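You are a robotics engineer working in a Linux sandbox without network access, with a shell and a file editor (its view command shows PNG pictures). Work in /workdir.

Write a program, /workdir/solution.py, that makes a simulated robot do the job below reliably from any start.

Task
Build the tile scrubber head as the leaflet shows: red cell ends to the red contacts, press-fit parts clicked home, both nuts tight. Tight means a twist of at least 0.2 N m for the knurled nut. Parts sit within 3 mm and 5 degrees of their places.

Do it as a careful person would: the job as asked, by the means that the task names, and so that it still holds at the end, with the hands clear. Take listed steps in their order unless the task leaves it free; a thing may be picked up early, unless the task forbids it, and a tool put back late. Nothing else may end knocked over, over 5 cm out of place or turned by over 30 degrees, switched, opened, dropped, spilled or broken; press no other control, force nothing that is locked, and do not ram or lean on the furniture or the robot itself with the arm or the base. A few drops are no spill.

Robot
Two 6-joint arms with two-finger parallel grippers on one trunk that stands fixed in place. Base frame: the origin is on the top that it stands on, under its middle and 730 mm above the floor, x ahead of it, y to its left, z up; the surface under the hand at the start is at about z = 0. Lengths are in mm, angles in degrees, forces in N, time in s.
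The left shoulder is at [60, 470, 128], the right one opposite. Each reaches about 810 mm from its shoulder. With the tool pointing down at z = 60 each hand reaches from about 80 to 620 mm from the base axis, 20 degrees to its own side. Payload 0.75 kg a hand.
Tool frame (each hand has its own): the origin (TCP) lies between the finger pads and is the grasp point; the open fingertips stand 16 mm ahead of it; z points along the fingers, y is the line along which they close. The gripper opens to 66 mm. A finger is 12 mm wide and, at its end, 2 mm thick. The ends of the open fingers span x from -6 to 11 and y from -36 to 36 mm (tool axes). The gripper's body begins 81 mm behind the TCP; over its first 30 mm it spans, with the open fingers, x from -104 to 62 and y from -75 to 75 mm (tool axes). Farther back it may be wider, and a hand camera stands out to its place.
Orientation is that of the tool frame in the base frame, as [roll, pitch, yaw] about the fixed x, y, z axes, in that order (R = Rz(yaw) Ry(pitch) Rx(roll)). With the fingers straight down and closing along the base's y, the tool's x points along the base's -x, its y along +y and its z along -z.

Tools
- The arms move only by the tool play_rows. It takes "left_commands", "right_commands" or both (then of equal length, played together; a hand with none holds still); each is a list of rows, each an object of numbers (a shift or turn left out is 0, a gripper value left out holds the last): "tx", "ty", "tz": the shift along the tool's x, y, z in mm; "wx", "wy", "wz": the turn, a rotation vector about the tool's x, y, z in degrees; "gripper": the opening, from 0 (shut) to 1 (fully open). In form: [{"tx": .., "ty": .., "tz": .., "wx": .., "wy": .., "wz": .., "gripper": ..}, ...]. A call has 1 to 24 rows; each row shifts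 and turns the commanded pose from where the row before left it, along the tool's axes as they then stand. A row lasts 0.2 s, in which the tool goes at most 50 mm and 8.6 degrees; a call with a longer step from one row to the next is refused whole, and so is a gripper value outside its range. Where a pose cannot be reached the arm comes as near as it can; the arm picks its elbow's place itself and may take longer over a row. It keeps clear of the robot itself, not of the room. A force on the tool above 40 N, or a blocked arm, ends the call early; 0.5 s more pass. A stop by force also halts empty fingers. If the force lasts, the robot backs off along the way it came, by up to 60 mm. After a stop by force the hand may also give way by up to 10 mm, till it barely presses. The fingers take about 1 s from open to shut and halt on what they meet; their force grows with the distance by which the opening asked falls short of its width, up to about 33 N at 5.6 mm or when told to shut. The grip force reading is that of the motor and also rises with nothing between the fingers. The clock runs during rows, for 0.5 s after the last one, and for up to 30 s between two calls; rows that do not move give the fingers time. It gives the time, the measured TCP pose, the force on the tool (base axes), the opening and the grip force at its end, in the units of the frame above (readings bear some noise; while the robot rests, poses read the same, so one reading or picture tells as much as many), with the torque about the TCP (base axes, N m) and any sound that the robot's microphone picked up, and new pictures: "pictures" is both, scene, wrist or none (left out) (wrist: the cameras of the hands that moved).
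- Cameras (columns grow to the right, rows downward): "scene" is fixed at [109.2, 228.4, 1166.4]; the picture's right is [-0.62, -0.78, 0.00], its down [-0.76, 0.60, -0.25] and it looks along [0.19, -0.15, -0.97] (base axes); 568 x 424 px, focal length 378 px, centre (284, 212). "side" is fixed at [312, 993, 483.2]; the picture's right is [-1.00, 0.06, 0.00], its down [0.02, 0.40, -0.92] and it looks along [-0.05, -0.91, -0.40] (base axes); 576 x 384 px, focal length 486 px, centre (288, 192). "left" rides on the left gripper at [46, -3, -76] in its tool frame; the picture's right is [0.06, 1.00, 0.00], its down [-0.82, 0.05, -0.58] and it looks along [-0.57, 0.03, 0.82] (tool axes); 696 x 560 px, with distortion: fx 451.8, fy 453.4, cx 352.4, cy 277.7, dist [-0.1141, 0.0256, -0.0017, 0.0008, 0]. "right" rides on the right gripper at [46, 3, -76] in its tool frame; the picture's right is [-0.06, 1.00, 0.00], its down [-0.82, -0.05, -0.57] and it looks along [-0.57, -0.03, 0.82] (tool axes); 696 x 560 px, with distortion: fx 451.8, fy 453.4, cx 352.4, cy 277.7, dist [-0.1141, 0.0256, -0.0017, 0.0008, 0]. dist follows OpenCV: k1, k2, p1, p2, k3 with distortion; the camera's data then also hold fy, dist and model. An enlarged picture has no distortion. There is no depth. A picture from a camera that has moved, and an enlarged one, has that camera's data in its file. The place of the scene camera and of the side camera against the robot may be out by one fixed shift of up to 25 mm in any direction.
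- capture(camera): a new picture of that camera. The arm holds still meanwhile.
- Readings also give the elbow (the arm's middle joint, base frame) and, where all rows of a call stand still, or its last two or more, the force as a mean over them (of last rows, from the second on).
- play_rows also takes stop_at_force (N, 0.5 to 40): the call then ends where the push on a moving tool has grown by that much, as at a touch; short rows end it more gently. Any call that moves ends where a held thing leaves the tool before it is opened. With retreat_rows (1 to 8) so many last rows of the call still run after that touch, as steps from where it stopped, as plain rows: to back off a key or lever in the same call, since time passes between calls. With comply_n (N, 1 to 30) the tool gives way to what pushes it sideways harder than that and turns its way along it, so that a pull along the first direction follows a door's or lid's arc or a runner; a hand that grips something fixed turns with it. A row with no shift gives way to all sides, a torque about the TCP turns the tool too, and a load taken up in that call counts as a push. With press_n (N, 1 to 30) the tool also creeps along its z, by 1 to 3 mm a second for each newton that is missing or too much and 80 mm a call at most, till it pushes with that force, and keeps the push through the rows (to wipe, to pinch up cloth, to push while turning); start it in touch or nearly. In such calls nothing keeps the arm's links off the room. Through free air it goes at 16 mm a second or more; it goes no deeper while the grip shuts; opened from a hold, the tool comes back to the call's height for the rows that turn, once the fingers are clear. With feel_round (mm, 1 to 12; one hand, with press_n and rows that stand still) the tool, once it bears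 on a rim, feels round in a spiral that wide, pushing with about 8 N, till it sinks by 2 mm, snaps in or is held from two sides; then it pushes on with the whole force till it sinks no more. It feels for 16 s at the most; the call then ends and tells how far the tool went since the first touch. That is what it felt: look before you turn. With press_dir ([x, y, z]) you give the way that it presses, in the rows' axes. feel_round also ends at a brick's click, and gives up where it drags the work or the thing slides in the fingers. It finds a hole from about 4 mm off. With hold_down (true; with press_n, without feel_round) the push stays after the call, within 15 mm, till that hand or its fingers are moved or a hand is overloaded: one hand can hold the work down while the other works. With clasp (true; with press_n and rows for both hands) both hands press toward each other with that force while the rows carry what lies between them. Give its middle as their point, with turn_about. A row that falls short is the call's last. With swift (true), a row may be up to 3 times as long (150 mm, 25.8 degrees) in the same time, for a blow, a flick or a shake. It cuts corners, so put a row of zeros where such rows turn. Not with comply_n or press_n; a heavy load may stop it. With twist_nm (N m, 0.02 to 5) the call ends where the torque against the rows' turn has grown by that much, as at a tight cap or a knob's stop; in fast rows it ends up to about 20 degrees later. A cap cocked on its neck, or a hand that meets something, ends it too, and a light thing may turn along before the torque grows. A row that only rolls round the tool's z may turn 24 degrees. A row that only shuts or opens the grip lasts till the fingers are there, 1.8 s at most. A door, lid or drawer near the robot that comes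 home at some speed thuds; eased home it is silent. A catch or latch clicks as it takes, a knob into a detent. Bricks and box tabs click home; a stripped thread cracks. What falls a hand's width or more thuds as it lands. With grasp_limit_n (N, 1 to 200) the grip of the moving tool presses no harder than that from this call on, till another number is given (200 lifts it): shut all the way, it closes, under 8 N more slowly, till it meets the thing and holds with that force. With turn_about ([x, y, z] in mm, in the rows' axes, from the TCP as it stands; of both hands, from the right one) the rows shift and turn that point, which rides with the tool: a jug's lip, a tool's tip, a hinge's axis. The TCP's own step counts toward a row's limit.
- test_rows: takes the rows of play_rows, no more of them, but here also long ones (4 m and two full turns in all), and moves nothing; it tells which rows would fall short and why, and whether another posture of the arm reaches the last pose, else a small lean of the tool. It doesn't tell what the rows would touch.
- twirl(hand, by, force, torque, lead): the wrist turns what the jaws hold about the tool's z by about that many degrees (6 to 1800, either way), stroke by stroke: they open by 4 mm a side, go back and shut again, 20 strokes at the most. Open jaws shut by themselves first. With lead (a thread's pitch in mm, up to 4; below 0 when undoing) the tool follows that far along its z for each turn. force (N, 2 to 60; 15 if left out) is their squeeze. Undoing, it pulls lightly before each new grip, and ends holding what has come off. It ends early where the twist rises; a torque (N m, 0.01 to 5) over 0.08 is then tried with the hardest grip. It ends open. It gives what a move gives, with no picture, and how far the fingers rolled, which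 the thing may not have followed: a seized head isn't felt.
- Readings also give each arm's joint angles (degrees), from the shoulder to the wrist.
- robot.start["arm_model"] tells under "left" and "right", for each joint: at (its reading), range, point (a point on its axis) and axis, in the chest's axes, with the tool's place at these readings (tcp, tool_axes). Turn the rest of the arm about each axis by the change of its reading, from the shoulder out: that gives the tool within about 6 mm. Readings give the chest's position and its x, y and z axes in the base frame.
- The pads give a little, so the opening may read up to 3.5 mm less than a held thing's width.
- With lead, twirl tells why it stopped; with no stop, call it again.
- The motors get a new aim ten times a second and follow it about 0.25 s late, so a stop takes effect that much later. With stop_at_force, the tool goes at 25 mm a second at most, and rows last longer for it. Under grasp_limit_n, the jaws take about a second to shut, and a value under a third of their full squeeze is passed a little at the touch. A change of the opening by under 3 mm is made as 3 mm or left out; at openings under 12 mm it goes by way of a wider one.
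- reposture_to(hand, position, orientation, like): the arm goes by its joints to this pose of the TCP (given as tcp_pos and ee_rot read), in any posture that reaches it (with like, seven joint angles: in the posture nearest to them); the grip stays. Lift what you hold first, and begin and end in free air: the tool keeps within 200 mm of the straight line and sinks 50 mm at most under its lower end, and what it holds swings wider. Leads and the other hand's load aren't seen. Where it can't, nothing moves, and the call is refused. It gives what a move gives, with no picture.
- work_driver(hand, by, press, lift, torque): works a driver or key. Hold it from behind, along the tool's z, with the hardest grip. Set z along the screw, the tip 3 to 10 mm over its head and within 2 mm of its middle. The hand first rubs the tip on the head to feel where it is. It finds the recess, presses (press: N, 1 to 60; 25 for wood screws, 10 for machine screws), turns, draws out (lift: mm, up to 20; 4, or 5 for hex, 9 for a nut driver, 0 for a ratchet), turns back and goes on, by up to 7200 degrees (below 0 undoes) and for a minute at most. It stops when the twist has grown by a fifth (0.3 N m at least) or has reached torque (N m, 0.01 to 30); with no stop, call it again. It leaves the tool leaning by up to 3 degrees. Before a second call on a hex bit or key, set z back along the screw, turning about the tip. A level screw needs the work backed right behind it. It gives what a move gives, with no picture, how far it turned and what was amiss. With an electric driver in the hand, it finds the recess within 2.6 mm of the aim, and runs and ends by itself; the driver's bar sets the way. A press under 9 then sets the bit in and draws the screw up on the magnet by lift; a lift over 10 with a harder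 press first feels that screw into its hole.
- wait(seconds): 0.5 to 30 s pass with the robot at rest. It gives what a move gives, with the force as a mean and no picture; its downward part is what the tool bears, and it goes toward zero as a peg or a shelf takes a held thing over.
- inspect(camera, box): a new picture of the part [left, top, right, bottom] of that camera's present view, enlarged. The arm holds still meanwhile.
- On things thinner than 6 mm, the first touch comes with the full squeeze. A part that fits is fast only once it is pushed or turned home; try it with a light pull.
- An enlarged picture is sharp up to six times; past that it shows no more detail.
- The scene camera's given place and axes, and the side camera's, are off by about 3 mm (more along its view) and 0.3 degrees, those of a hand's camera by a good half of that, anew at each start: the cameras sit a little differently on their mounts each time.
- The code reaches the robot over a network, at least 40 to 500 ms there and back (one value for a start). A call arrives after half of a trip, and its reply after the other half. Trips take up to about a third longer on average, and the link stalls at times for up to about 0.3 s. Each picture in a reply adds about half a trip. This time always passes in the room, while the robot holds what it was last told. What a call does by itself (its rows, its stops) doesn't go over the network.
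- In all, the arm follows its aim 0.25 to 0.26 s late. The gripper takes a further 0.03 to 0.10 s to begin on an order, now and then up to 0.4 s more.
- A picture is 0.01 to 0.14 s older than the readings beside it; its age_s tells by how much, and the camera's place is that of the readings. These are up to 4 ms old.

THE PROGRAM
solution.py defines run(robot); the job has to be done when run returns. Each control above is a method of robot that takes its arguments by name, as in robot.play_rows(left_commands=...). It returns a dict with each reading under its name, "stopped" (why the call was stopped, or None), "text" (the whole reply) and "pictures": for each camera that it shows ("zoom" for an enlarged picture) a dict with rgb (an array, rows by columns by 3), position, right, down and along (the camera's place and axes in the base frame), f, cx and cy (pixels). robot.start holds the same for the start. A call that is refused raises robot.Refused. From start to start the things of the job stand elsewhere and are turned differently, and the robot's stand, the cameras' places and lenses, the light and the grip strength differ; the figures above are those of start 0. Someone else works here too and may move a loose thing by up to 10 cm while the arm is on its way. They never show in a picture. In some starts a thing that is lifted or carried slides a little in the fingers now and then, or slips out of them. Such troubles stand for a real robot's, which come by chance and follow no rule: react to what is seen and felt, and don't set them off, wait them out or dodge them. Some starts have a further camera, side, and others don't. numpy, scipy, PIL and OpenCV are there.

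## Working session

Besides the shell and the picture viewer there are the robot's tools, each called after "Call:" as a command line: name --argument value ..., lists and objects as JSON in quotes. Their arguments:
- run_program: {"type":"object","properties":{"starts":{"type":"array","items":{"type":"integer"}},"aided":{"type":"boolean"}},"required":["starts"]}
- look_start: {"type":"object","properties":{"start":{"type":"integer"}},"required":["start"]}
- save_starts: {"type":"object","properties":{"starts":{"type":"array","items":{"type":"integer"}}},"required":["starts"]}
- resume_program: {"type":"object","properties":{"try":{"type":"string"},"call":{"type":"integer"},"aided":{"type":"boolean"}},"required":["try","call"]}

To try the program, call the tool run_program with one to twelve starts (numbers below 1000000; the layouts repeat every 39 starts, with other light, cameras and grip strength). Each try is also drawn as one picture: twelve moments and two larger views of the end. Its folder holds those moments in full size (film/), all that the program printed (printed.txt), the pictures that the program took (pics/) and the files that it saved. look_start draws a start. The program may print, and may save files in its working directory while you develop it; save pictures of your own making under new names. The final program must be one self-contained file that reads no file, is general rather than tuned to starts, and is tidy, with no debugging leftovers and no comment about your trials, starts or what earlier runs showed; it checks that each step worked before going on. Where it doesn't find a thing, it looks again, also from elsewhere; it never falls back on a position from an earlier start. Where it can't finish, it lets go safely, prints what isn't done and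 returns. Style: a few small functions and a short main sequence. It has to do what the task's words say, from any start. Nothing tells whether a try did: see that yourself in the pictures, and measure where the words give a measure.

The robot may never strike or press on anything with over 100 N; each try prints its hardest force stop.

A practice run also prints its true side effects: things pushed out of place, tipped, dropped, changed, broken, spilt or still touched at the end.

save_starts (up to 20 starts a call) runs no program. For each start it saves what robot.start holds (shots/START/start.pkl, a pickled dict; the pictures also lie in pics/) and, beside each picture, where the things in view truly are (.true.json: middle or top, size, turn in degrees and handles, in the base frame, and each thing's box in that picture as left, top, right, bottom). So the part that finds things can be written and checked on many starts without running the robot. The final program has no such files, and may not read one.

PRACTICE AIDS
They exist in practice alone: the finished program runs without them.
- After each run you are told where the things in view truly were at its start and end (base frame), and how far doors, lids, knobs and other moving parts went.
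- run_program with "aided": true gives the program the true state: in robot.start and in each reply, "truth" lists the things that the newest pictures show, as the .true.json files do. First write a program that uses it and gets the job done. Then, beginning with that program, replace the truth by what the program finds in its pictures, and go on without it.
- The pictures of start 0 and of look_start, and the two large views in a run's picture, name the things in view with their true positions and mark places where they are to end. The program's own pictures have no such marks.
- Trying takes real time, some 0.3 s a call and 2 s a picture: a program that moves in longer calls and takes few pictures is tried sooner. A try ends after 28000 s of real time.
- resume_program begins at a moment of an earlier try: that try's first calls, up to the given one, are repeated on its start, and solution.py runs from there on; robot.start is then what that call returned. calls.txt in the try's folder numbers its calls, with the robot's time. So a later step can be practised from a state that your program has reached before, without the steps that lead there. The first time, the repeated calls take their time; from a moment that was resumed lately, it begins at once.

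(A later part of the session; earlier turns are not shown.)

```bash
cd /workdir; cat src/a_geom.py src/b_shape.py
```

```text
"""Builds the tile scrubber head with two soft arms, guided by model fits in the camera pictures."""
import collections
import functools
import itertools
import math

import cv2
import numpy as np
from scipy.optimize import linear_sum_assignment
from scipy.spatial import ConvexHull, cKDTree
from scipy.spatial.transform import Rotation

# ---------------------------------------------------------------- poses and arm kinematics

UP = np.array([0.0, 0.0, 1.0])
SIDE = {"left": -1, "right": 1}
UPPER_ARM, ELBOW_OFFSET, FOREARM, WRIST_TO_TCP = 300.0, 60.0, 300.0, 200.0


def turn(vector):
    """Rotation matrix of a rotation vector in degrees."""
    return cv2.Rodrigues(np.radians(np.asarray(vector, float)))[0]


def turn_of(rotation):
    """Rotation vector, in degrees, of a rotation matrix."""
    return Rotation.from_matrix(rotation[:3, :3]).as_rotvec(degrees=True)


def rx(angle):
    return turn([angle, 0, 0])


def ry(angle):
    return turn([0, angle, 0])


def rz(angle):
    return turn([0, 0, angle])


def frame(position=(0, 0, 0), rotation=np.eye(3)):
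    pose = np.eye(4)
    pose[:3, :3], pose[:3, 3] = rotation, position
    return pose


def inv(pose):
    return frame(-pose[:3, :3].T @ pose[:3, 3], pose[:3, :3].T)


def apply(pose, points):
    return np.asarray(points, float) @ pose[:3, :3].T + pose[:3, 3]


def shifted(pose, shift):
    return frame(pose[:3, 3] + shift, pose[:3, :3])


def nudged(pose, step):
    """The pose after a shift and a turn about its own origin, both along the outer axes."""
    return frame(pose[:3, 3] + step[:3], turn(step[3:]) @ pose[:3, :3])


def gap(pose, goal):
    """The step that `nudged` needs to bring pose to goal."""
    return np.r_[goal[:3, 3] - pose[:3, 3], turn_of(goal[:3, :3] @ pose[:3, :3].T)]


def norm(vector):
    return np.linalg.norm(vector, axis=-1)


def unit(vector):
    return vector / np.maximum(norm(vector), 1e-9)[..., None]


def tilt_of(pose):
    return math.degrees(math.acos(np.clip(pose[2, 2], -1, 1)))


def shoulder(hand):
    return np.array([60.0, -470.0 * SIDE[hand], 128.0])


def forward(hand, joints):
    """Tool pose, and a point and the direction of each joint's axis."""
    side, rotation, point = SIDE[hand], np.eye(3), shoulder(hand)
    spin, bend = np.array([0.0, 0.0, side]), np.array([0.0, 1.0, 0.0])
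    links = [(spin, (0, 0, 0)), (bend, (ELBOW_OFFSET, 0, UPPER_ARM)), (bend, (0, 0, FOREARM)),
             (spin, (0, 0, 0)), (bend, (0, 0, 0)), (spin, (0, 0, WRIST_TO_TCP))]
    points, axes = [], []
    for angle, (axis, link) in zip(joints, links):
        points.append(point)
        axes.append(rotation @ axis)
        rotation = rotation @ turn(axis * angle)
        point = point + rotation @ link
    return frame(point, rotation), np.array(points), np.array(axes)


def jacobian(hand, joints, point):
    """Shift (mm) and turn (degrees) of a point that rides with the tool, for one degree of each joint."""
    _, points, axes = forward(hand, joints)
    return np.vstack([np.radians(np.cross(axes, point - points)).T, axes.T])


def inverse(hand, poses):
    """Joint angles for tool poses, with the elbow up and the wrist bent down; out of reach, the arm is nearly stretched."""
    side = SIDE[hand]
    x, y, z = np.moveaxis(poses[..., :3, 3] - WRIST_TO_TCP * poses[..., :3, 2] - shoulder(hand), -1, 0)
    upper, crank = math.hypot(UPPER_ARM, ELBOW_OFFSET), math.atan2(ELBOW_OFFSET, UPPER_ARM)
    cosine = (x * x + y * y + z * z - upper ** 2 - FOREARM ** 2) / (2 * upper * FOREARM)
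    bend, heading = np.arccos(np.clip(cosine, -0.99, 0.99)), np.arctan2(y, x)
    lean = np.arctan2(np.hypot(x, y), z) - np.arctan2(FOREARM * np.sin(bend), upper + FOREARM * np.cos(bend)) - crank
    pitch = lean + bend + crank
    across = np.stack([-np.sin(heading), np.cos(heading), 0 * heading], -1)
    along = np.stack([np.cos(heading) * np.sin(pitch), np.sin(heading) * np.sin(pitch), np.cos(pitch)], -1)
    wrist = np.stack([np.cross(across, along), across, along], -2) @ poses[..., :3, :3]
    return np.degrees(np.stack([
        side * heading, lean, bend + crank, side * np.arctan2(wrist[..., 1, 2], wrist[..., 0, 2]),
        np.arccos(np.clip(wrist[..., 2, 2], -1, 1)), side * np.arctan2(wrist[..., 2, 1], -wrist[..., 2, 0])], -1))
# ---------------------------------------------------------------- shapes

class Shape:
    """Edges to look for in pictures, and the convex solids that hide them."""

    def __init__(self, spacing=1.5):
        self.spacing = spacing
        self.edges = np.zeros((0, 13))  # point, tangent, two face normals, weight
        self.cones, self.solids = [], []

    def line(self, start, end, normals=(0,) * 6, weight=1.0):
        start, end = np.asarray(start, float), np.asarray(end, float)
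        count = max(1, round(norm(end - start) / self.spacing))
        points = start + (np.arange(count)[:, None] + 0.5) / count * (end - start)
        rest = np.tile(np.r_[unit(end - start), normals, weight], (count, 1))
        self.edges = np.vstack([self.edges, np.c_[points, rest]])
        return self

    def outline(self, corners, z, weight=1.0):
        for start, end in zip(corners, np.roll(corners, -1, axis=0)):
            self.line([*start, z], [*end, z], weight=weight)
        return self

    def ring(self, radius, z, at=(0, 0), weight=1.0):
        count = max(12, round(2 * math.pi * radius / self.spacing))
        points, tangents = circle(radius, z, at, count), np.cross(UP, circle(1, 0, (0, 0), count))
        self.edges = np.vstack([self.edges, np.c_[points, tangents, np.zeros((count, 6)), np.full(count, weight)]])
        return self

    def solid(self, corners):
        self.solids.append(np.asarray(corners, float))
        return self

    def turned(self, profile, at=(0, 0)):
        """A round body; profile lists (radius, z, weight of the ring there) from the bottom up."""
        for radius, z, weight in profile:
            if weight:
                self.ring(radius, z, at, weight)
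        for (r0, z0, _), (r1, z1, _) in zip(profile, profile[1:]):
            if z1 > z0:
                self.solid(np.vstack([circle(r0, z0, at, 16), circle(r1, z1, at, 16)]))
            if z1 > z0 + 1.8:
                self.cones.append((*at, r0, z0, r1, z1))
        return self

    def block(self, size, z0, z1, at=(0, 0), foot=1.0):
        corners = rectangle(size, at)
        self.outline(corners, z1)
        if foot:
            self.outline(corners, z0, foot)
        for corner in corners:
            self.line([*corner, z0], [*corner, z1])
        return self.solid([[*corner, z] for corner in corners for z in (z0, z1)])

    def hoop(self, inner, outer, z0, z1):
        """The solids of a round wall."""
        for angle in range(0, 360, 30):
            self.solid([rz(angle + more) @ [r, 0, z] for more in (0, 30) for r in (inner * 1.035, outer) for z in (z0, z1)])
        return self

    def gear(self, teeth, root, tip, z0, z1, land=0.14, base=0.32):
        """A toothed disc; land and base are a tooth's half widths at tip and root, in pitches."""
        angles = (np.arange(teeth)[:, None] + [-base, -land, land, base]).ravel() * 2 * math.pi / teeth
        corners = np.c_[np.cos(angles), np.sin(angles)] * np.tile([root, tip, tip, root], teeth)[:, None]
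        for start, end in zip(corners, np.roll(corners, -1, axis=0)):
            outward = unit(np.cross([*(end - start), 0], UP))
            for z, cap in ((z0, -UP), (z1, UP)):
                self.line([*start, z], [*end, z], np.r_[outward, cap], 0.5)
        for corner in corners[1::4] + corners[2::4]:
            self.line([*corner / 2, z0 + 1], [*corner / 2, z1 - 1], np.r_[unit(corner), 0, unit(corner), 0], 0.1)
        middle = 0.7 * root + 0.3 * tip
        return self.solid(np.vstack([circle(middle, z0, (0, 0), 16), circle(middle, z1, (0, 0), 16)]))

    def planes(self):
        """The faces of all solids, and the index at which each solid's faces start."""
        faces = [np.unique(ConvexHull(solid).equations.round(4), axis=0) for solid in self.solids]
        return np.vstack(faces).astype(np.float32), np.cumsum([0] + [len(f) for f in faces[:-1]])

    def depth_of(self, points):
        """How deep each point lies in the solids; negative outside."""
        planes, starts = self.planes
        return -np.maximum.reduceat(points @ planes[:, :3].T + planes[:, 3], starts, axis=-1).min(axis=-1)

    def hides(self, eye, points, margin=-0.3):
        """Which points lie behind the solids, grown by margin, as seen from eye."""
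        planes, starts = self.planes
        at_eye = planes[:, :3] @ eye.astype(np.float32) + planes[:, 3] - margin
        slope = (points - eye).astype(np.float32) @ planes[:, :3].T
        slope[slope == 0] = 1e-6
        crossing = -at_eye / slope
        enter = np.maximum.reduceat(np.where(slope < 0, crossing, 0), starts, axis=1)
        leave = np.minimum.reduceat(np.where(slope > 0, crossing, 1), starts, axis=1)
        return (enter < np.minimum(leave, 1)).any(axis=1)

    def candidates(self, eye):
        """Points, tangents and weights of all edges and of the round bodies' outlines from eye."""
        found = [self.edges[:, [0, 1, 2, 3, 4, 5, 12]]]
        for x, y, r0, z0, r1, z1 in self.cones:
            off = eye[:2] - (x, y)
            radius_at_eye = r0 + (r1 - r0) * (eye[2] - z0) / (z1 - z0)
            spread = math.acos(np.clip(radius_at_eye / max(norm(off), 1e-6), -1, 1))
            count = max(1, round((z1 - z0) / self.spacing))
            for angle in math.atan2(off[1], off[0]) + np.array([spread, -spread]):
                start, end = (np.array([x + r * math.cos(angle), y + r * math.sin(angle), z]) for r, z in ((r0, z0), (r1, z1)))
                points = start + (np.arange(count)[:, None] + 0.5) / count * (end - start)
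                found.append(np.c_[points, np.tile(np.r_[unit(end - start), 0.3 < spread < 2.8], (count, 1))])
        found = np.vstack(found)
        sight = eye - self.edges[:, :3]
        facing = np.maximum((sight * self.edges[:, 6:9]).sum(1), (sight * self.edges[:, 9:12]).sum(1))
        found[:len(facing), 6] *= facing >= 0
        return found


class Group:
    """Several placed shapes that are fitted as one."""

    def __init__(self, pieces):
        self.pieces, self.spacing = pieces, 2.5

    def hides(self, eye, points, margin=-0.3):
        hidden = np.zeros(len(points), bool)
        for shape, pose in self.pieces:
            back = inv(pose)
            hidden[~hidden] = shape.hides(apply(back, eye), apply(back, points[~hidden]), margin)
        return hidden

    def candidates(self, eye):
        found = [(shape.candidates(apply(inv(pose), eye)), pose) for shape, pose in self.pieces]
        return np.vstack([np.c_[apply(pose, e[:, :3]), e[:, 3:6] @ pose[:3, :3].T, e[:, 6]] for e, pose in found])


def circle(radius, z, at, count):
    angles = np.arange(count) * 2 * math.pi / count
    return np.c_[at[0] + radius * np.cos(angles), at[1] + radius * np.sin(angles), np.full(count, float(z))]


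def rectangle(size, at=(0, 0)):
    return np.array([[-1, -1], [1, -1], [1, 1], [-1, 1]]) * np.asarray(size) / 2 + at
```

```bash
cd /workdir; cat src/c_view.py
```

```text
# ---------------------------------------------------------------- pictures and model fits

TONES = np.array([[0.33, 0.33, 0.33], [1.3, -1.3, 0.0], [0.55, 0.55, -1.1]], np.float32)
PALETTE = {  # lightness, redness and yellowness, against the board's
    "board": [(0, 0, 0), (-0.6, 0.02, 0.05), (-0.3, 0.2, 0.05)],
    "table": [(0.1, -0.1, -0.21), (-0.25, -0.09, -0.18), (-0.7, -0.07, -0.14)],
    "grey": [(0.1, -0.24, -0.42), (-0.1, -0.24, -0.42)],
    "dark": [(-0.35, -0.22, -0.39), (-0.7, -0.22, -0.39), (-1.2, -0.17, -0.3)],
    "white": [(0.15, -0.18, -0.3), (0.45, -0.19, -0.31), (0.5, -0.23, -0.4)],
    "yellow": [(0, 0.05, 0.55), (-0.1, 0.03, 1.0), (-0.7, 0.08, 0.55), (0.4, -0.05, 0.45)],
    "orange": [(-0.2, 0.54, 0.74), (-0.5, 0.62, 1.1), (0.1, 0.38, 0.4)],
    "red": [(-0.42, 1.09, 0.24), (0, 0.6, -0.05)],
    "green": [(-0.45, -1.1, -0.24), (-0.1, -0.8, -0.25)],
    "blue": [(-0.1, -0.65, -1.05), (0.3, -0.4, -0.75)],
    "teal": [(-0.2, -1.03, -0.76), (-0.8, -0.85, -0.6)],
}
TONE_STEP, TONE_CELLS = np.array([0.08, 0.025, 0.025], np.float32), np.array([41, 121, 121])


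@functools.cache
def colour_table():
    """The index of the nearest palette colour for each cell of tones."""
    names = np.array([index for index, tones in enumerate(PALETTE.values()) for _ in tones], np.uint8)
    cells = (np.moveaxis(np.indices(TONE_CELLS), 0, -1) - TONE_CELLS // 2) * TONE_STEP
    weights = [0.3, 1, 1]
    return names[cKDTree(np.vstack(list(PALETTE.values())) * weights).query(cells * weights)[1]]


class View:
    """One picture with its camera's pose, the board's tone in that camera, and what stands in the way."""

    def __init__(self, picture, pose=None, screens=(), board=None):
        self.rgb, self.screens, self.board = picture["rgb"], list(screens), board
        self.pose = camera_pose(picture) if pose is None else pose
        self.focal = np.array([picture["f"], picture.get("fy", picture["f"])])
        self.centre = np.array([picture["cx"], picture["cy"]]) - 0.5
        self.distortion = np.array(picture.get("dist", np.zeros(5)), float)
        self.size = np.array(self.rgb.shape[1::-1])
        self.tones = np.log(cv2.GaussianBlur(self.rgb.astype(np.float32), (0, 0), 0.9) + 14) @ TONES.T
        self.slopes = [cv2.Sobel(self.tones, cv2.CV_32F, x, 1 - x, scale=1 / 8) for x in (1, 0)]
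        self.grain = float(np.median(norm(self.slopes[0][::4, ::4])))
        self._blurred = {}

    def move(self, correction):
        """Moves the camera, and the screens that ride with it."""
        self.pose = correction @ self.pose
        self.screens = [(shape, correction @ pose, margin) for shape, pose, margin in self.screens]

    def blurred(self, stride):
        """The slopes, spread so far that a search with this stride misses no edge."""
        if stride not in self._blurred:
            sigma = 0.5 * stride
            self._blurred[stride] = [cv2.GaussianBlur(s, (0, 0), sigma) * math.sqrt(1 + sigma) for s in self.slopes]
        return self._blurred[stride]

    def tone_at(self, points):
        """The commonest warm tone at these points."""
        x, y = self.pixels(points[self.shows(points)]).astype(int).T
        tones = self.tones[y, x]
        kin = (norm((tones[:, None] - tones)[..., 1:]) < 0.05) & (tones[:, 2] > 0.15)
        return np.median(tones[kin[kin.sum(axis=1).argmax()]], axis=0)

    def colours(self):
        """Each pixel's index in the palette."""
        cells = np.clip((self.tones - self.board) / TONE_STEP + TONE_CELLS / 2, 0, TONE_CELLS - 1).astype(np.int16)
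        return colour_table()[cells[..., 0], cells[..., 1], cells[..., 2]]

    def sharp(self):
        """Which pixels lie on a clear edge."""
        return np.hypot(*(norm(slope) for slope in self.slopes)) > 0.02 + 3 * self.grain

    def likeness(self, colours):
        """1 where the picture has one of these colours, -1 where not, 0 where the view is blocked."""
        like = np.array([1 if name in colours else -1 for name in PALETTE], np.int8)[self.colours]
        for shape, pose, _ in self.screens:
            self.paint(like, shape, pose, 0)
        return like

    def paint(self, canvas, shape, pose, value):
        for solid in shape.solids:
            fill(canvas, self.pixels(apply(pose, solid)), value)

    def pixels(self, points):
        local = apply(inv(self.pose), points)
        flat = local[..., :2] / np.maximum(local[..., 2:], 5.0)
        x, y = flat[..., 0], flat[..., 1]
        k1, k2, p1, p2, _ = self.distortion
        square = np.minimum(x * x + y * y, 2.0)
        skew = np.stack([2 * p1 * x * y + p2 * (square + 2 * x * x), p1 * (square + 2 * y * y) + 2 * p2 * x * y], -1)
        return (flat * (1 + k1 * square + k2 * square ** 2)[..., None] + skew) * self.focal + self.centre

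    def on_plane(self, pixels, z):
        """Where the rays through these pixels meet the level plane at height z."""
        flat = cv2.undistortPoints(((np.reshape(pixels, (-1, 1, 2)) - self.centre) / self.focal), np.eye(3), self.distortion)
        rays = np.c_[flat[:, 0], np.ones(len(flat))] @ self.pose[:3, :3].T
        return self.pose[:3, 3] + rays * ((z - self.pose[2, 3]) / np.minimum(rays[:, 2], -0.05))[:, None]

    def scale_at(self, point):
        """Pixels for one millimetre at this point."""
        return self.focal[0] / max((point - self.pose[:3, 3]) @ self.pose[:3, 2], 20.0)

    def shows(self, points, border=4):
        pixels = self.pixels(points)
        inside = ((pixels > border) & (pixels < self.size - 1 - border)).all(axis=1)
        for shape, pose, margin in self.screens:
            back = inv(pose)
            inside[inside] = ~shape.hides(apply(back, self.pose[:3, 3]), apply(back, points[inside]), margin)
        return inside

    def visible_edges(self, shape, pose):
        """Indices, and point, tangent and weight, of the shape's edge samples that the camera sees."""
        eye = apply(inv(pose), self.pose[:3, 3])
        edges = shape.candidates(eye)
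        endwise = np.abs((unit(eye - edges[:, :3]) * edges[:, 3:6]).sum(1)) > 0.94
        index = np.flatnonzero((edges[:, 6] > 0) & ~endwise)
        index = index[self.shows(apply(pose, edges[index, :3]))]
        index = index[~shape.hides(eye, edges[index, :3])]
        return index, edges[index]

    def trace(self, edges, pose):
        """World points, pixels and picture normals of edge samples."""
        points = apply(pose, edges[:, :3])
        pixels = self.pixels(points)
        along = unit(self.pixels(points + 0.2 * edges[:, 3:6] @ pose[:3, :3].T) - pixels)
        return points, pixels, along[:, ::-1] * [1, -1]

    def strength(self, pixels, normals, slopes=None):
        """From 0 to 1, how clear an edge with these normals lies at these pixels (samples x offsets)."""
        grid = pixels.astype(np.float32)
        gx, gy = (cv2.remap(s, grid, None, cv2.INTER_LINEAR) for s in slopes or self.slopes)
        nx, ny = normals[:, 0, None, None].astype(np.float32), normals[:, 1, None, None].astype(np.float32)
        across, along = norm(gx * nx + gy * ny), norm(gx * ny - gy * nx)
        clear = np.maximum(across - 0.9 * along - 0.5 * self.grain, 0)
        return clear / (clear + 0.02 + self.grain)

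    def match(self, pixels, normals, reach):
        """Offset along each normal to the best edge within reach, and that edge's strength."""
        offsets = np.arange(-math.ceil(reach) - 1, math.ceil(reach) + 1.1, 0.5 if reach < 6 else 1.0)
        profile = self.strength(pixels[:, None] + offsets[:, None] * normals[:, None], normals)
        before, middle, after = profile[:, :-2], profile[:, 1:-1], profile[:, 2:]
        peaks = middle * ((middle >= before) & (middle > after))
        best = np.argmax(peaks * np.exp(-0.5 * (offsets[1:-1] / (0.6 * reach)) ** 2), axis=1)
        before, middle, after, peak = (a[np.arange(len(best)), best] for a in (before, middle, after, peaks))
        vertex = np.clip(0.5 * (before - after) / np.minimum(before - 2 * middle + after, -1e-6), -0.5, 0.5)
        return offsets[1:-1][best] + vertex * (offsets[1] - offsets[0]), peak

    def pull(self, points, normals, pivot):
        """How far each edge sample moves along its normal for each unit of a `nudged` step about pivot."""
        pixels = self.pixels(points)
        shift = np.stack([((self.pixels(points + 0.1 * axis) - pixels) * normals).sum(1) * 10 for axis in np.eye(3)], 1)
        return np.c_[shift, np.radians(np.cross(points - pivot, shift))]


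def fill(canvas, pixels, value):
    cv2.fillConvexPoly(canvas, cv2.convexHull((pixels * 8).astype(np.int32)), value, shift=3)


def camera_pose(picture):
    axes = np.column_stack([picture["right"], picture["down"], picture["along"]])
    return frame(picture["position"], Rotation.from_matrix(axes).as_matrix())


class Fit:
    """A shape's pose in a picture, the share and the length (mm) of its edges that agree, and their information matrix."""

    def __init__(self, pose, score=0.0, evidence=-1e3, information=np.zeros((6, 6))):
        self.pose, self.score, self.evidence, self.information = pose, score, evidence, information


def refine(view, shape, pose, prior, stiffness, reaches=(8, 5, 3, 2, 2)):
    """Pulls a pose onto the picture's edges; stiffness is the information matrix of the prior pose."""
    for reach in reaches:
        _, edges = view.visible_edges(shape, pose)
        if len(edges) < 12:
            return Fit(pose)
        points, pixels, normals = view.trace(edges, pose)
        offsets, strength = view.match(pixels, normals, reach)
        pull, step, off = view.pull(points, normals, pose[:3, 3]), np.zeros(6), gap(prior, pose)
        for width in (0.6 * reach, 0.4 * reach, 0.3 * reach):
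            weight = edges[:, 6] * strength / (1 + ((offsets - pull @ step) / width) ** 2) ** 2
            information = (pull.T * weight) @ pull / max(1.0, 0.15 * reach ** 2)
            drive = (pull.T * weight) @ offsets / max(1.0, 0.15 * reach ** 2)
            step = np.linalg.solve(information + stiffness, drive - stiffness @ off)
        pose = nudged(pose, step)
    agreement = strength * np.exp(-0.5 * ((offsets - pull @ step) / 1.2) ** 2)
    cell = max(2.0, shape.spacing * view.scale_at(pose[:3, 3]))
    _, index, crowd = np.unique((pixels // cell) @ [1, 4096], return_inverse=True, return_counts=True)
    evidence = ((agreement - 0.25) / crowd[index]).sum() * cell / view.scale_at(pose[:3, 3])
    return Fit(pose, float(np.average(agreement, weights=edges[:, 6])), evidence, information)


def firmness(shift, angle):
    """Information matrix for these standard deviations, in mm and degrees."""
    return np.diag(1 / np.r_[np.broadcast_to(shift, 3), np.broadcast_to(angle, 3)].astype(float) ** 2)


def best_shifts(view, shape, pose, reach, stride, count=1):
    """Scores and pixel shifts of the best places for the shape's edges within reach pixels."""
    _, edges = view.visible_edges(shape, pose)
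    if len(edges) < 12:
        return []
    edges = edges[::max(1, len(edges) // 150)]
    _, pixels, normals = view.trace(edges, pose)
    steps = np.arange(-(reach // stride), reach // stride + 1) * stride
    shifts = np.stack(np.meshgrid(steps, steps), -1).reshape(-1, 2)
    scores = edges[:, 6] @ view.strength(pixels[:, None] + shifts, normals, view.blurred(stride)) / edges[:, 6].sum()
    table = scores.reshape(len(steps), -1).astype(np.float32)
    peaks = np.flatnonzero(table == cv2.dilate(table, np.ones((3, 3))))
    return [(scores[i], shifts[i]) for i in peaks[np.argsort(-scores[peaks])][:count]]
```

```bash
cd /workdir; cat src/d_parts.py src/e_find.py
```

```text
# ---------------------------------------------------------------- the parts, in the housing's frame
# The world's origin is the middle of the housing's underside, on the board's top.

TABLE, DECK = -17.0, 25.0
RIM, BOSS = DECK + 31.45, DECK + 15.1
IDLER_PINS, DRIVE_PINS, STUDS = [(0, 18), (0, -18)], [(0, 60), (0, -60)], [(-56, 0), (56, 0)]
CRADLES, WELL, FUSE_SOCKET, MODULE_SOCKET = [(-43, 55), (-43, -55)], (26.75, 18), (44, 78.05), (44, -55)


def box(*spans):
    return list(itertools.product(*spans))


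def housing_shape():
    shape, inside = Shape(2.5), rectangle((137.8, 231.9))
    shape.outline(inside, RIM).outline(inside, DECK).ring(14.1, DECK, WELL)
    shape.solid(box((-69, 69), (-116, 116), (0, DECK))).solid(box((73, 105), (-13, 13), (14, 44)))
    for k in (-1, 1):
        shape.line([k * 72.8, -110, RIM], [k * 72.8, 110, RIM]).line([-64, k * 119.8, RIM], [64, k * 119.8, RIM])
        shape.solid(box((k * 68.9, k * 72.8), (-119.8, 119.8), (0, RIM)))
        shape.solid(box((-72.8, 72.8), (k * 115.95, k * 119.8), (0, RIM)))
    for at in IDLER_PINS + DRIVE_PINS:
        shape.turned([(6.26, DECK, 1), (6.26, BOSS, 1), (2.88, BOSS, 1), (2.88, BOSS + 11.8, 0), (1.84, BOSS + 13, 1)], at)
    for at in STUDS:
        shape.turned([(6.95, DECK, 1), (6.95, RIM + 0.4, 1), (3.1, RIM + 0.4, 1), (3.1, RIM + 16.1, 0), (2, RIM + 17.3, 1)], at)
    for x, y in CRADLES:
        shape.block((10.55, 50.9), DECK, DECK + 2.4, (x, y), foot=0)
        for k in (-1, 1):
            shape.block((15.6, 3.75), DECK, DECK + 16.6, (x, y + k * 35.2))
            for across in (-10.9, 10.9):
                shape.block((2.7, 5.5), DECK, DECK + 12.95, (x + across, y + k * 24))
    for at, outer, inner in ((FUSE_SOCKET, (17.75, 23.7), (10.4, 16.75)), (MODULE_SOCKET, (25.7, 37.7), (18.45, 30.8))):
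        shape.block(outer, DECK, DECK + 9.25, at).outline(rectangle(inner, at), DECK + 9.25)
    return shape


def plug_shape(body, foot):
    sole = rectangle(np.subtract(foot, 3.6))
    shape = Shape(1.0).block(body, 10, 26).block(foot, 1.8, 9.99).outline(sole, 0, 0.5)
    return shape.solid(np.vstack([np.c_[sole, np.zeros(4)], np.c_[rectangle(foot), np.full(4, 1.8)]]))


def gear_shapes(teeth, root, tip, z0, z1, hub, bore=0.0, mouth=0.0):
    """The shape with its teeth, and a rough one without them."""
    middle = (root + tip) / 2
    shapes = Shape(1.0).gear(teeth, root, tip, z0, z1), Shape(1.5).turned([(middle, z0, 1), (middle, z1, 1)])
    for shape in shapes:
        shape.turned(hub)
        if bore:
            shape.ring(bore, max(z1, hub[-1][1]) + 0.01).ring(mouth, -0.01)
    return shapes


def ring_shape():
    shape = Shape(2.5).ring(54.4, 0).ring(54.4, 8.5, weight=0.5).ring(20.55, 8.51).ring(20.55, 0)
    shape.ring(31.9, 29, weight=0.4).ring(53.9, 29, weight=0.4)
    return shape.hoop(20.55, 54.4, 0, 8.5).hoop(32.2, 53.6, 8.5, 28.8)


def plate_shape():
    shape = Shape(2.5).block((146, 240), 0, 3, foot=0.3).block((26, 6), 3, 23, foot=0.7)
    for at in DRIVE_PINS:
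        shape.turned([(11.9, 3, 0.5), (11.9, 5, 1)], at).ring(6.86, 5.01, at)
    for at in STUDS:
        shape.ring(4.1, 3.01, at)
    return shape


def attitudes(most_tilt, step, spins):
    """Rotations that cover all directions of an axis up to a tilt, with these spins about the axis."""
    found = []
    for tilt in np.arange(0, most_tilt + 1, step):
        count = max(1, round(360 / step * math.sin(math.radians(tilt))))
        found += [rz(360 * k / count) @ ry(tilt) @ rz(spin) for k in range(count) for spin in spins]
    return np.array(found)


Handle = collections.namedtuple("Handle", "width low high yaw offset", defaults=(0, 0))


class Kind:
    """A sort of part. Its rests are the (tilt, spin) in which it can lie on a flat top, the likeliest first."""

    def __init__(self, name, shapes, colours, handles, rests, teeth=0, boxy=False):
        self.name, self.colours, self.handles, self.teeth, self.boxy = name, colours, handles, teeth, boxy
        self.shape, self.rough = shapes if teeth else (shapes, shapes)
        points = np.vstack([self.shape.edges[:, :3], *self.shape.solids])
        self.corners = points[ConvexHull(points, qhull_options="C-0.05").vertices]
        self.middle = np.array([0, 0, points[:, 2].max() / 2])
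        self.radius = norm(points - self.middle).max()
        self.skin = np.vstack([self.corners, self.rough.edges[::2, :3]])
        self.spins = np.array([frame(rotation=rz(spin)) for spin in range(0, 360, 180 if boxy else 15)])
        self.rests = [ry(tilt) @ rz(spin) for tilt, spin in rests]
        self.attitudes = attitudes(135 if rests[0] == LIES else 180 if len(rests) > 1 else 45, 22.5 if boxy else 15, np.arange(8) * 22.5 if boxy else [0])

    def headings(self, rest, step):
        """All the ways, step degrees apart, in which the part can point while it lies in this rest."""
        span = 360 if abs(rest[2, 2]) < 0.99 else 180 if self.boxy else 1
        return np.array([rz(yaw) @ rest for yaw in np.arange(0, span, step)])


STANDS, LIES, HEADS = (0, 0), (90, 0), (180, 0)
HOUSING = housing_shape()
FUSE = Kind("fuse", plug_shape((20, 14), (15.9, 9.6)), ["yellow"], [Handle(14, 10, 26), Handle(20, 10, 26, 90)],
            [STANDS, (90, 90), LIES, HEADS], boxy=True)
MODULE = Kind("control module", plug_shape((34, 22), (29.8, 17.7)), ["green"], [Handle(22, 10, 26), Handle(34, 10, 26, 90)],
              [STANDS, (90, 90), LIES, HEADS], boxy=True)
MOTOR = Kind("motor", Shape(1.0).turned([(11.9, 0, 0.5), (14, 2, 0.5), (14, 31.1, 1), (13.7, 31.11, 0), (13.7, 32.9, 0.5),
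                                         (13.4, 33.9, 0.5), (2, 33.9, 0.5), (2, 45, 1)]),
             ["dark", "white"], [Handle(28, 2, 32)], [STANDS, LIES])
CELL = Kind("cell", Shape(1.0).turned([(8, 0, 0.5), (8.9, 1, 0.5), (8.9, 52.7, 1), (8.9, 64, 0.5), (8, 65, 0.5)]),
            ["blue", "red"], [Handle(17.8, 26, 39)], [LIES])
IDLER = Kind("idler gear", gear_shapes(24, 15.5, 17.5, 0, 7.4, [(7.2, 7.4, 0.5), (7.2, 15, 1)], 3.08, 4.15), ["white"],
             [Handle(14.4, 7.4, 15), Handle(34.6, 0, 7.4)], [STANDS, LIES, HEADS], teeth=24)
PINION = Kind("pinion", gear_shapes(12, 6.55, 8.5, 0, 8, [(5.3, 8, 0.5), (5.3, 16, 1)], 2.2, 3), ["yellow"],
              [Handle(10.6, 8, 16), Handle(16.6, 0, 8)], [STANDS, LIES, HEADS], teeth=12)
DRIVE = Kind("drive gear", gear_shapes(31, 21.45, 23.5, 0, 7, [(5.35, 7, 0.5), (5.35, 47.7, 0.7), (3.65, 50, 0.7)]), ["orange"],
             [Handle(10.7, 7, 47.7)], [STANDS, (114, 0)], teeth=31)
PLATE = Kind("sole plate", plate_shape(), ["grey"], [Handle(6, 3, 23)], [STANDS], boxy=True)
BUSHES = Shape().turned([(14, 0, 0), (14, 6, 0)], DRIVE_PINS[0]).turned([(14, 0, 0), (14, 6, 0)], DRIVE_PINS[1])
BUSHES.solid(box((-15, 15), (-5, 5), (0, 24)))
NUT = Kind("knurled nut", gear_shapes(20, 12.24, 13, 4.4, 14, [(7.4, 0, 1), (7.4, 4.4, 0.5)], 3.28, 4.13), ["yellow"],
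           [Handle(25.8, 4.4, 14)], [STANDS, LIES, HEADS], teeth=20)
DISC = Kind("driving disc", Shape(2.5).turned([(54.3, 0, 0.5), (54.3, 3, 1), (19.4, 3, 0.7), (19.4, 16, 1)]).ring(6.66, 16.01),
            ["dark"], [Handle(38.8, 3, 16)], [STANDS])
RING = Kind("brush ring", ring_shape(), ["white", "yellow", "grey"], [Handle(22, 8.5, 29, 0, 42.9)], [STANDS])
LOCK = Kind("brush lock", Shape(1.5).turned([(26, 0, 1), (26, 1.8, 1), (10.5, 1.8, 0.5), (10.5, 14.2, 0.5), (9.25, 16, 0.5)]),
            ["red"], [Handle(21, 1.8, 14.2)], [STANDS, HEADS])

# A seat: the part's pose there, how far it slides in, the push (N) that it takes, and the opening and height of fingertips on it.
Seat = collections.namedtuple("Seat", "kind pose depth push thumb")


def seats_of(kind, places, z, entry, push=0.0, thumb=None, rotation=np.eye(3)):
    return [Seat(kind, frame((*place, z), rotation), entry - z, push, thumb) for place in places]


def leaflet_steps(red_ends):
    """All seats in the leaflet's order; red_ends tells for each cell holder on which side (y) its red contact is."""
    cells = [Seat(CELL, frame((x, y - 32.5 * end, DECK + 11.3), rx(-90 * end)), 14.2, 26, (0, 8.9)) for (x, y), end in zip(CRADLES, red_ends)]
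    return [*seats_of(FUSE, [FUSE_SOCKET], DECK, DECK + 9.25, 26, (0, 26), rz(90)),
            *seats_of(MODULE, [MODULE_SOCKET], DECK, DECK + 9.25, 26, (0, 26), rz(90)),
            *seats_of(MOTOR, [WELL], 5.0, DECK, 26, (14, 33.9)),
            *cells,
            *seats_of(IDLER, IDLER_PINS, BOSS, BOSS + 13),
            *seats_of(PINION, [WELL], BOSS, 50.0, 26, (0, 16)),
            *seats_of(DRIVE, DRIVE_PINS, BOSS, BOSS + 13),
            *seats_of(PLATE, [(0, 0)], RIM + 0.4, BOSS + 50),
            *seats_of(NUT, STUDS, RIM + 3.4, RIM + 17.3),
            *seats_of(DISC, DRIVE_PINS, RIM + 5.4, BOSS + 50, 26, (24, 16)),
            *seats_of(RING, DRIVE_PINS, RIM + 8.4, RIM + 21.4, 26, (52, 8.5)),
            *seats_of(LOCK, DRIVE_PINS, RIM + 21.4, BOSS + 50, 26, (0, 16))]
# ---------------------------------------------------------------- heights, and finding parts

class Terrain:
    """The height of everything over the table, on a grid of millimetres."""
    CORNER, CELLS = np.array([-520, -700]), np.array([880, 1400])

    def __init__(self, pieces, under=None):
        self.heights = np.full(self.CELLS, TABLE, np.float32) if under is None else under.heights.copy()
        for shape, pose in pieces:
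            planes, starts = shape.planes
            for solid, faces in zip(shape.solids, np.split(planes, starts[1:])):
                normals = faces[:, :3] @ pose[:3, :3].T
                self.raise_to(apply(pose, solid), normals, faces[:, 3] - normals @ pose[:3, 3])

    def raise_to(self, corners, normals, offsets):
        low, high = self.cells(corners.min(axis=0)), self.cells(corners.max(axis=0)) + 1
        x, y = np.ogrid[low[0]:high[0], low[1]:high[1]]
        top, bottom = np.full(high - low, np.inf), np.full(high - low, -np.inf)
        for (a, b, c), offset in zip(normals, offsets):
            z = -(a * (x + self.CORNER[0]) + b * (y + self.CORNER[1]) + offset) / (c if abs(c) > 1e-4 else 1e-4)
            top, bottom = (np.minimum(top, z), bottom) if c > -1e-4 else (top, np.maximum(bottom, z))
        patch = self.heights[low[0]:high[0], low[1]:high[1]]
        np.maximum(patch, top, out=patch, where=top >= bottom, casting="unsafe")

    def cells(self, points):
        return np.clip(points[..., :2] - self.CORNER + 0.5, 0, self.CELLS - 1).astype(np.int32)

    def grown(self, margin):
        wider = Terrain([], self)
        wider.heights = cv2.dilate(self.heights, cv2.getStructuringElement(cv2.MORPH_ELLIPSE, (2 * margin + 1,) * 2))
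        return wider

    def clearance(self, points):
        """The least height over the terrain in each set of points."""
        cells = self.cells(points)
        return (points[..., 2] - self.heights[cells[..., 0], cells[..., 1]]).min(axis=-1)

    def levels(self, point, radius):
        """The heights that are common round a point, the commonest first."""
        cells = self.cells(point + np.vstack([circle(radius * share, 0, (0, 0), 12) for share in (0.3, 0.7, 1.0)]))
        return [level for level, count in collections.Counter(self.heights[tuple(cells.T)].round()).most_common(3) if count > 1]


def grounded(view, kind, poses, terrain=None, level=0.0):
    """The poses, slid along the line of sight till the part touches the terrain, or else the level."""
    poses = poses.copy()
    corners = kind.corners @ poses[:, :3, :3].swapaxes(1, 2)
    sight = poses[:, :3, 3] + poses[:, :3, :3] @ kind.middle - view.pose[:3, 3]
    for _ in range(2):
        points = corners + poses[:, None, :3, 3]
        height = np.clip(terrain.clearance(points) if terrain else points[..., 2].min(axis=1) - level, -40, 40)
        poses[:, :3, 3] -= sight * (height / np.minimum(sight[:, 2], -0.3 * norm(sight)))[:, None]
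    return poses


def posed(kind, middle, rotations):
    poses = np.tile(np.eye(4), (len(rotations), 1, 1))
    poses[:, :3, :3], poses[:, :3, 3] = rotations, middle - rotations @ kind.middle
    return poses


def cover(view, kind, like, poses, reach):
    """Shifts each pose by up to reach (mm) to where its outline best covers the part's colours; gives covers and poses."""
    middle = apply(poses[0], kind.middle)
    scale, inner = view.scale_at(middle), 24
    outer = inner + math.ceil(16 * reach / kind.radius)
    half = round(outer / 16 * kind.radius * scale)
    zoom, centre = outer / half, view.pixels(middle).round()
    crop = cv2.warpAffine(like.view(np.uint8), np.c_[np.eye(2), half - centre], (2 * half, 2 * half), flags=cv2.INTER_NEAREST)
    patch = cv2.resize(crop.view(np.int8).astype(np.float32), (2 * outer, 2 * outer), interpolation=cv2.INTER_AREA)
    outlines = [(view.pixels(solid @ poses[:, :3, :3].swapaxes(1, 2) + poses[:, None, :3, 3]) - centre + 0.5) * zoom + inner - 0.5
                for solid in kind.rough.solids]
    covers, poses = np.zeros(len(poses)), poses.copy()
    for index, pose in enumerate(poses):
        template = np.zeros((2 * inner, 2 * inner), np.float32)
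        for outline in outlines:
            fill(template, outline[index], 1)
        _, best, _, place = cv2.minMaxLoc(cv2.matchTemplate(patch, template, cv2.TM_CCORR))
        covers[index] = best / (math.pi * 16 ** 2)
        pose[:3, 3] += view.pose[:3, :2] @ (np.array(place) + inner - outer) / zoom / scale
    return covers, poses


def polish(view, kind, pose, stiffness):
    """The fit of a part's full shape, teeth and all, from a pose that is nearly right."""
    reaches = np.maximum(view.scale_at(pose[:3, 3]) * np.array([1.2, 0.8, 0.6, 0.5, 0.4]), 2)
    starts = [pose @ frame(rotation=rz(90 * k / kind.teeth)) for k in range(4)] if kind.teeth else [pose]
    best = max((refine(view, kind.shape, start, start, stiffness, reaches[:2]) for start in starts), key=lambda fit: fit.evidence)
    return refine(view, kind.shape, best.pose, best.pose, stiffness, reaches[2:])


def search(view, kind, like, poses, reach, stiffness, tries=10):
    """The best fit of a part near one of these poses; its merit joins the edges' and the colours' evidence."""
    def rated(fits):
        covers, _ = cover(view, kind, like, np.array([fit.pose for fit in fits]), 1.0)
        for fit, share in zip(fits, covers):
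            fit.merit = fit.evidence / (2 * math.pi * kind.radius) + share
        return sorted(fits, key=lambda fit: -fit.merit)

    covers, poses = cover(view, kind, like, poses, reach)
    size = min(kind.radius, 30) * view.scale_at(poses[0, :3, 3])
    reaches = np.maximum(size * np.array([0.16, 0.11, 0.08]), 2.5)
    rough = rated([refine(view, kind.rough, pose, pose, stiffness, reaches) for pose in poses[np.argsort(-covers)[:tries]]])
    unlike = [fit for fit in rough if fit.pose[:3, 2] @ rough[0].pose[:3, 2] < 0.8 or kind.boxy and fit is not rough[0]]
    return rated([polish(view, kind, fit.pose, stiffness) for fit in rough[:1] + unlike[:2]])[0]


def seeds(view, kind, like, scale):
    """Pixels where the part's colours gather in a sharp spot of its size, the clearest first."""
    step = max(1, int(kind.radius * scale / 6))
    own, sharp = (cv2.resize(layer.view(np.uint8) * 255, None, fx=1 / step, fy=1 / step, interpolation=cv2.INTER_AREA) / np.float32(255)
                  for layer in (like > 0, view.sharp))
    sigma = 0.45 * kind.radius * scale / step
    spots = cv2.GaussianBlur(own, (0, 0), sigma) - cv2.GaussianBlur(own, (0, 0), 2.2 * sigma)
    y, x = np.nonzero((spots == cv2.dilate(spots, np.ones((5, 5)))) & (spots > 0.08))
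    clearness = spots * np.minimum(cv2.GaussianBlur(sharp, (0, 0), 1.5 * sigma) * kind.radius * scale, 3)
    return (np.c_[x, y][np.argsort(-clearness[y, x])] + 0.5) * step - 0.5


def recognise(view, kind, like, point, terrain):
    """The best fit of a loose part at a point: in one of its rests, unless it clearly leans."""
    def fit_of(rotations, tilt, tries, handicap, **ground):
        poses = grounded(view, kind, posed(kind, point, rotations), **ground)
        fit = search(view, kind, like, poses, 0.5 * kind.radius, firmness((6, 6, 3), (tilt, tilt, 10)), tries)
        fit.merit -= handicap
        return fit

    levels = terrain.levels(point, kind.radius + 6)
    fits = [fit_of(kind.headings(rest, min(15, 600 / kind.radius)), 0.4, 3, 0.05 * (index > 0) + 0.04 * rank, level=level)
            for index, rest in enumerate(kind.rests) for rank, level in enumerate(levels)]
    if kind.radius < 100:
        fits.append(fit_of(kind.attitudes, 10, 8, 0.08 if len(levels) > 1 else 0.25, terrain=terrain))
    return max(fits, key=lambda fit: fit.merit)


def locate(view, kind, terrain, wanted, around, known=(), most=3):
    """Fits of a loose part at those spots of its colours for which wanted(point) holds, the best first."""
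    like = view.likeness(kind.colours)
    for shape, pose in known:
        view.paint(like, shape, pose, -1)
    spots = seeds(view, kind, like, view.scale_at(around))
    points = [point for point in view.on_plane(spots, around[2]) if wanted(point)] if len(spots) else []
    return sorted((recognise(view, kind, like, point, terrain) for point in points[:most]), key=lambda fit: -fit.merit)


def resting(kind, pose, terrain):
    """The pose as it is if the part lies flat in one of its rests, or None if it leans."""
    up, middle = pose[2, :3], apply(pose, kind.middle)
    for rest in kind.rests:
        across = rest[2, :2] * np.sign(rest[2, :2] @ up[:2]) if kind.boxy else unit(up[:2]) * norm(rest[2, :2])
        own = np.r_[across, rest[2, 2]]
        if own @ up > math.cos(math.radians(1.5 + 60 / kind.radius)):
            flat = posed(kind, middle, (turn(np.degrees(np.cross(pose[:3, :3] @ own, UP))) @ pose[:3, :3])[None])[0]
            drop = min(np.array(terrain.levels(middle, kind.radius)) - apply(flat, kind.corners)[:, 2].min(), key=abs, default=99)
            return shifted(flat, drop * UP) if abs(drop) < 7 else None
```

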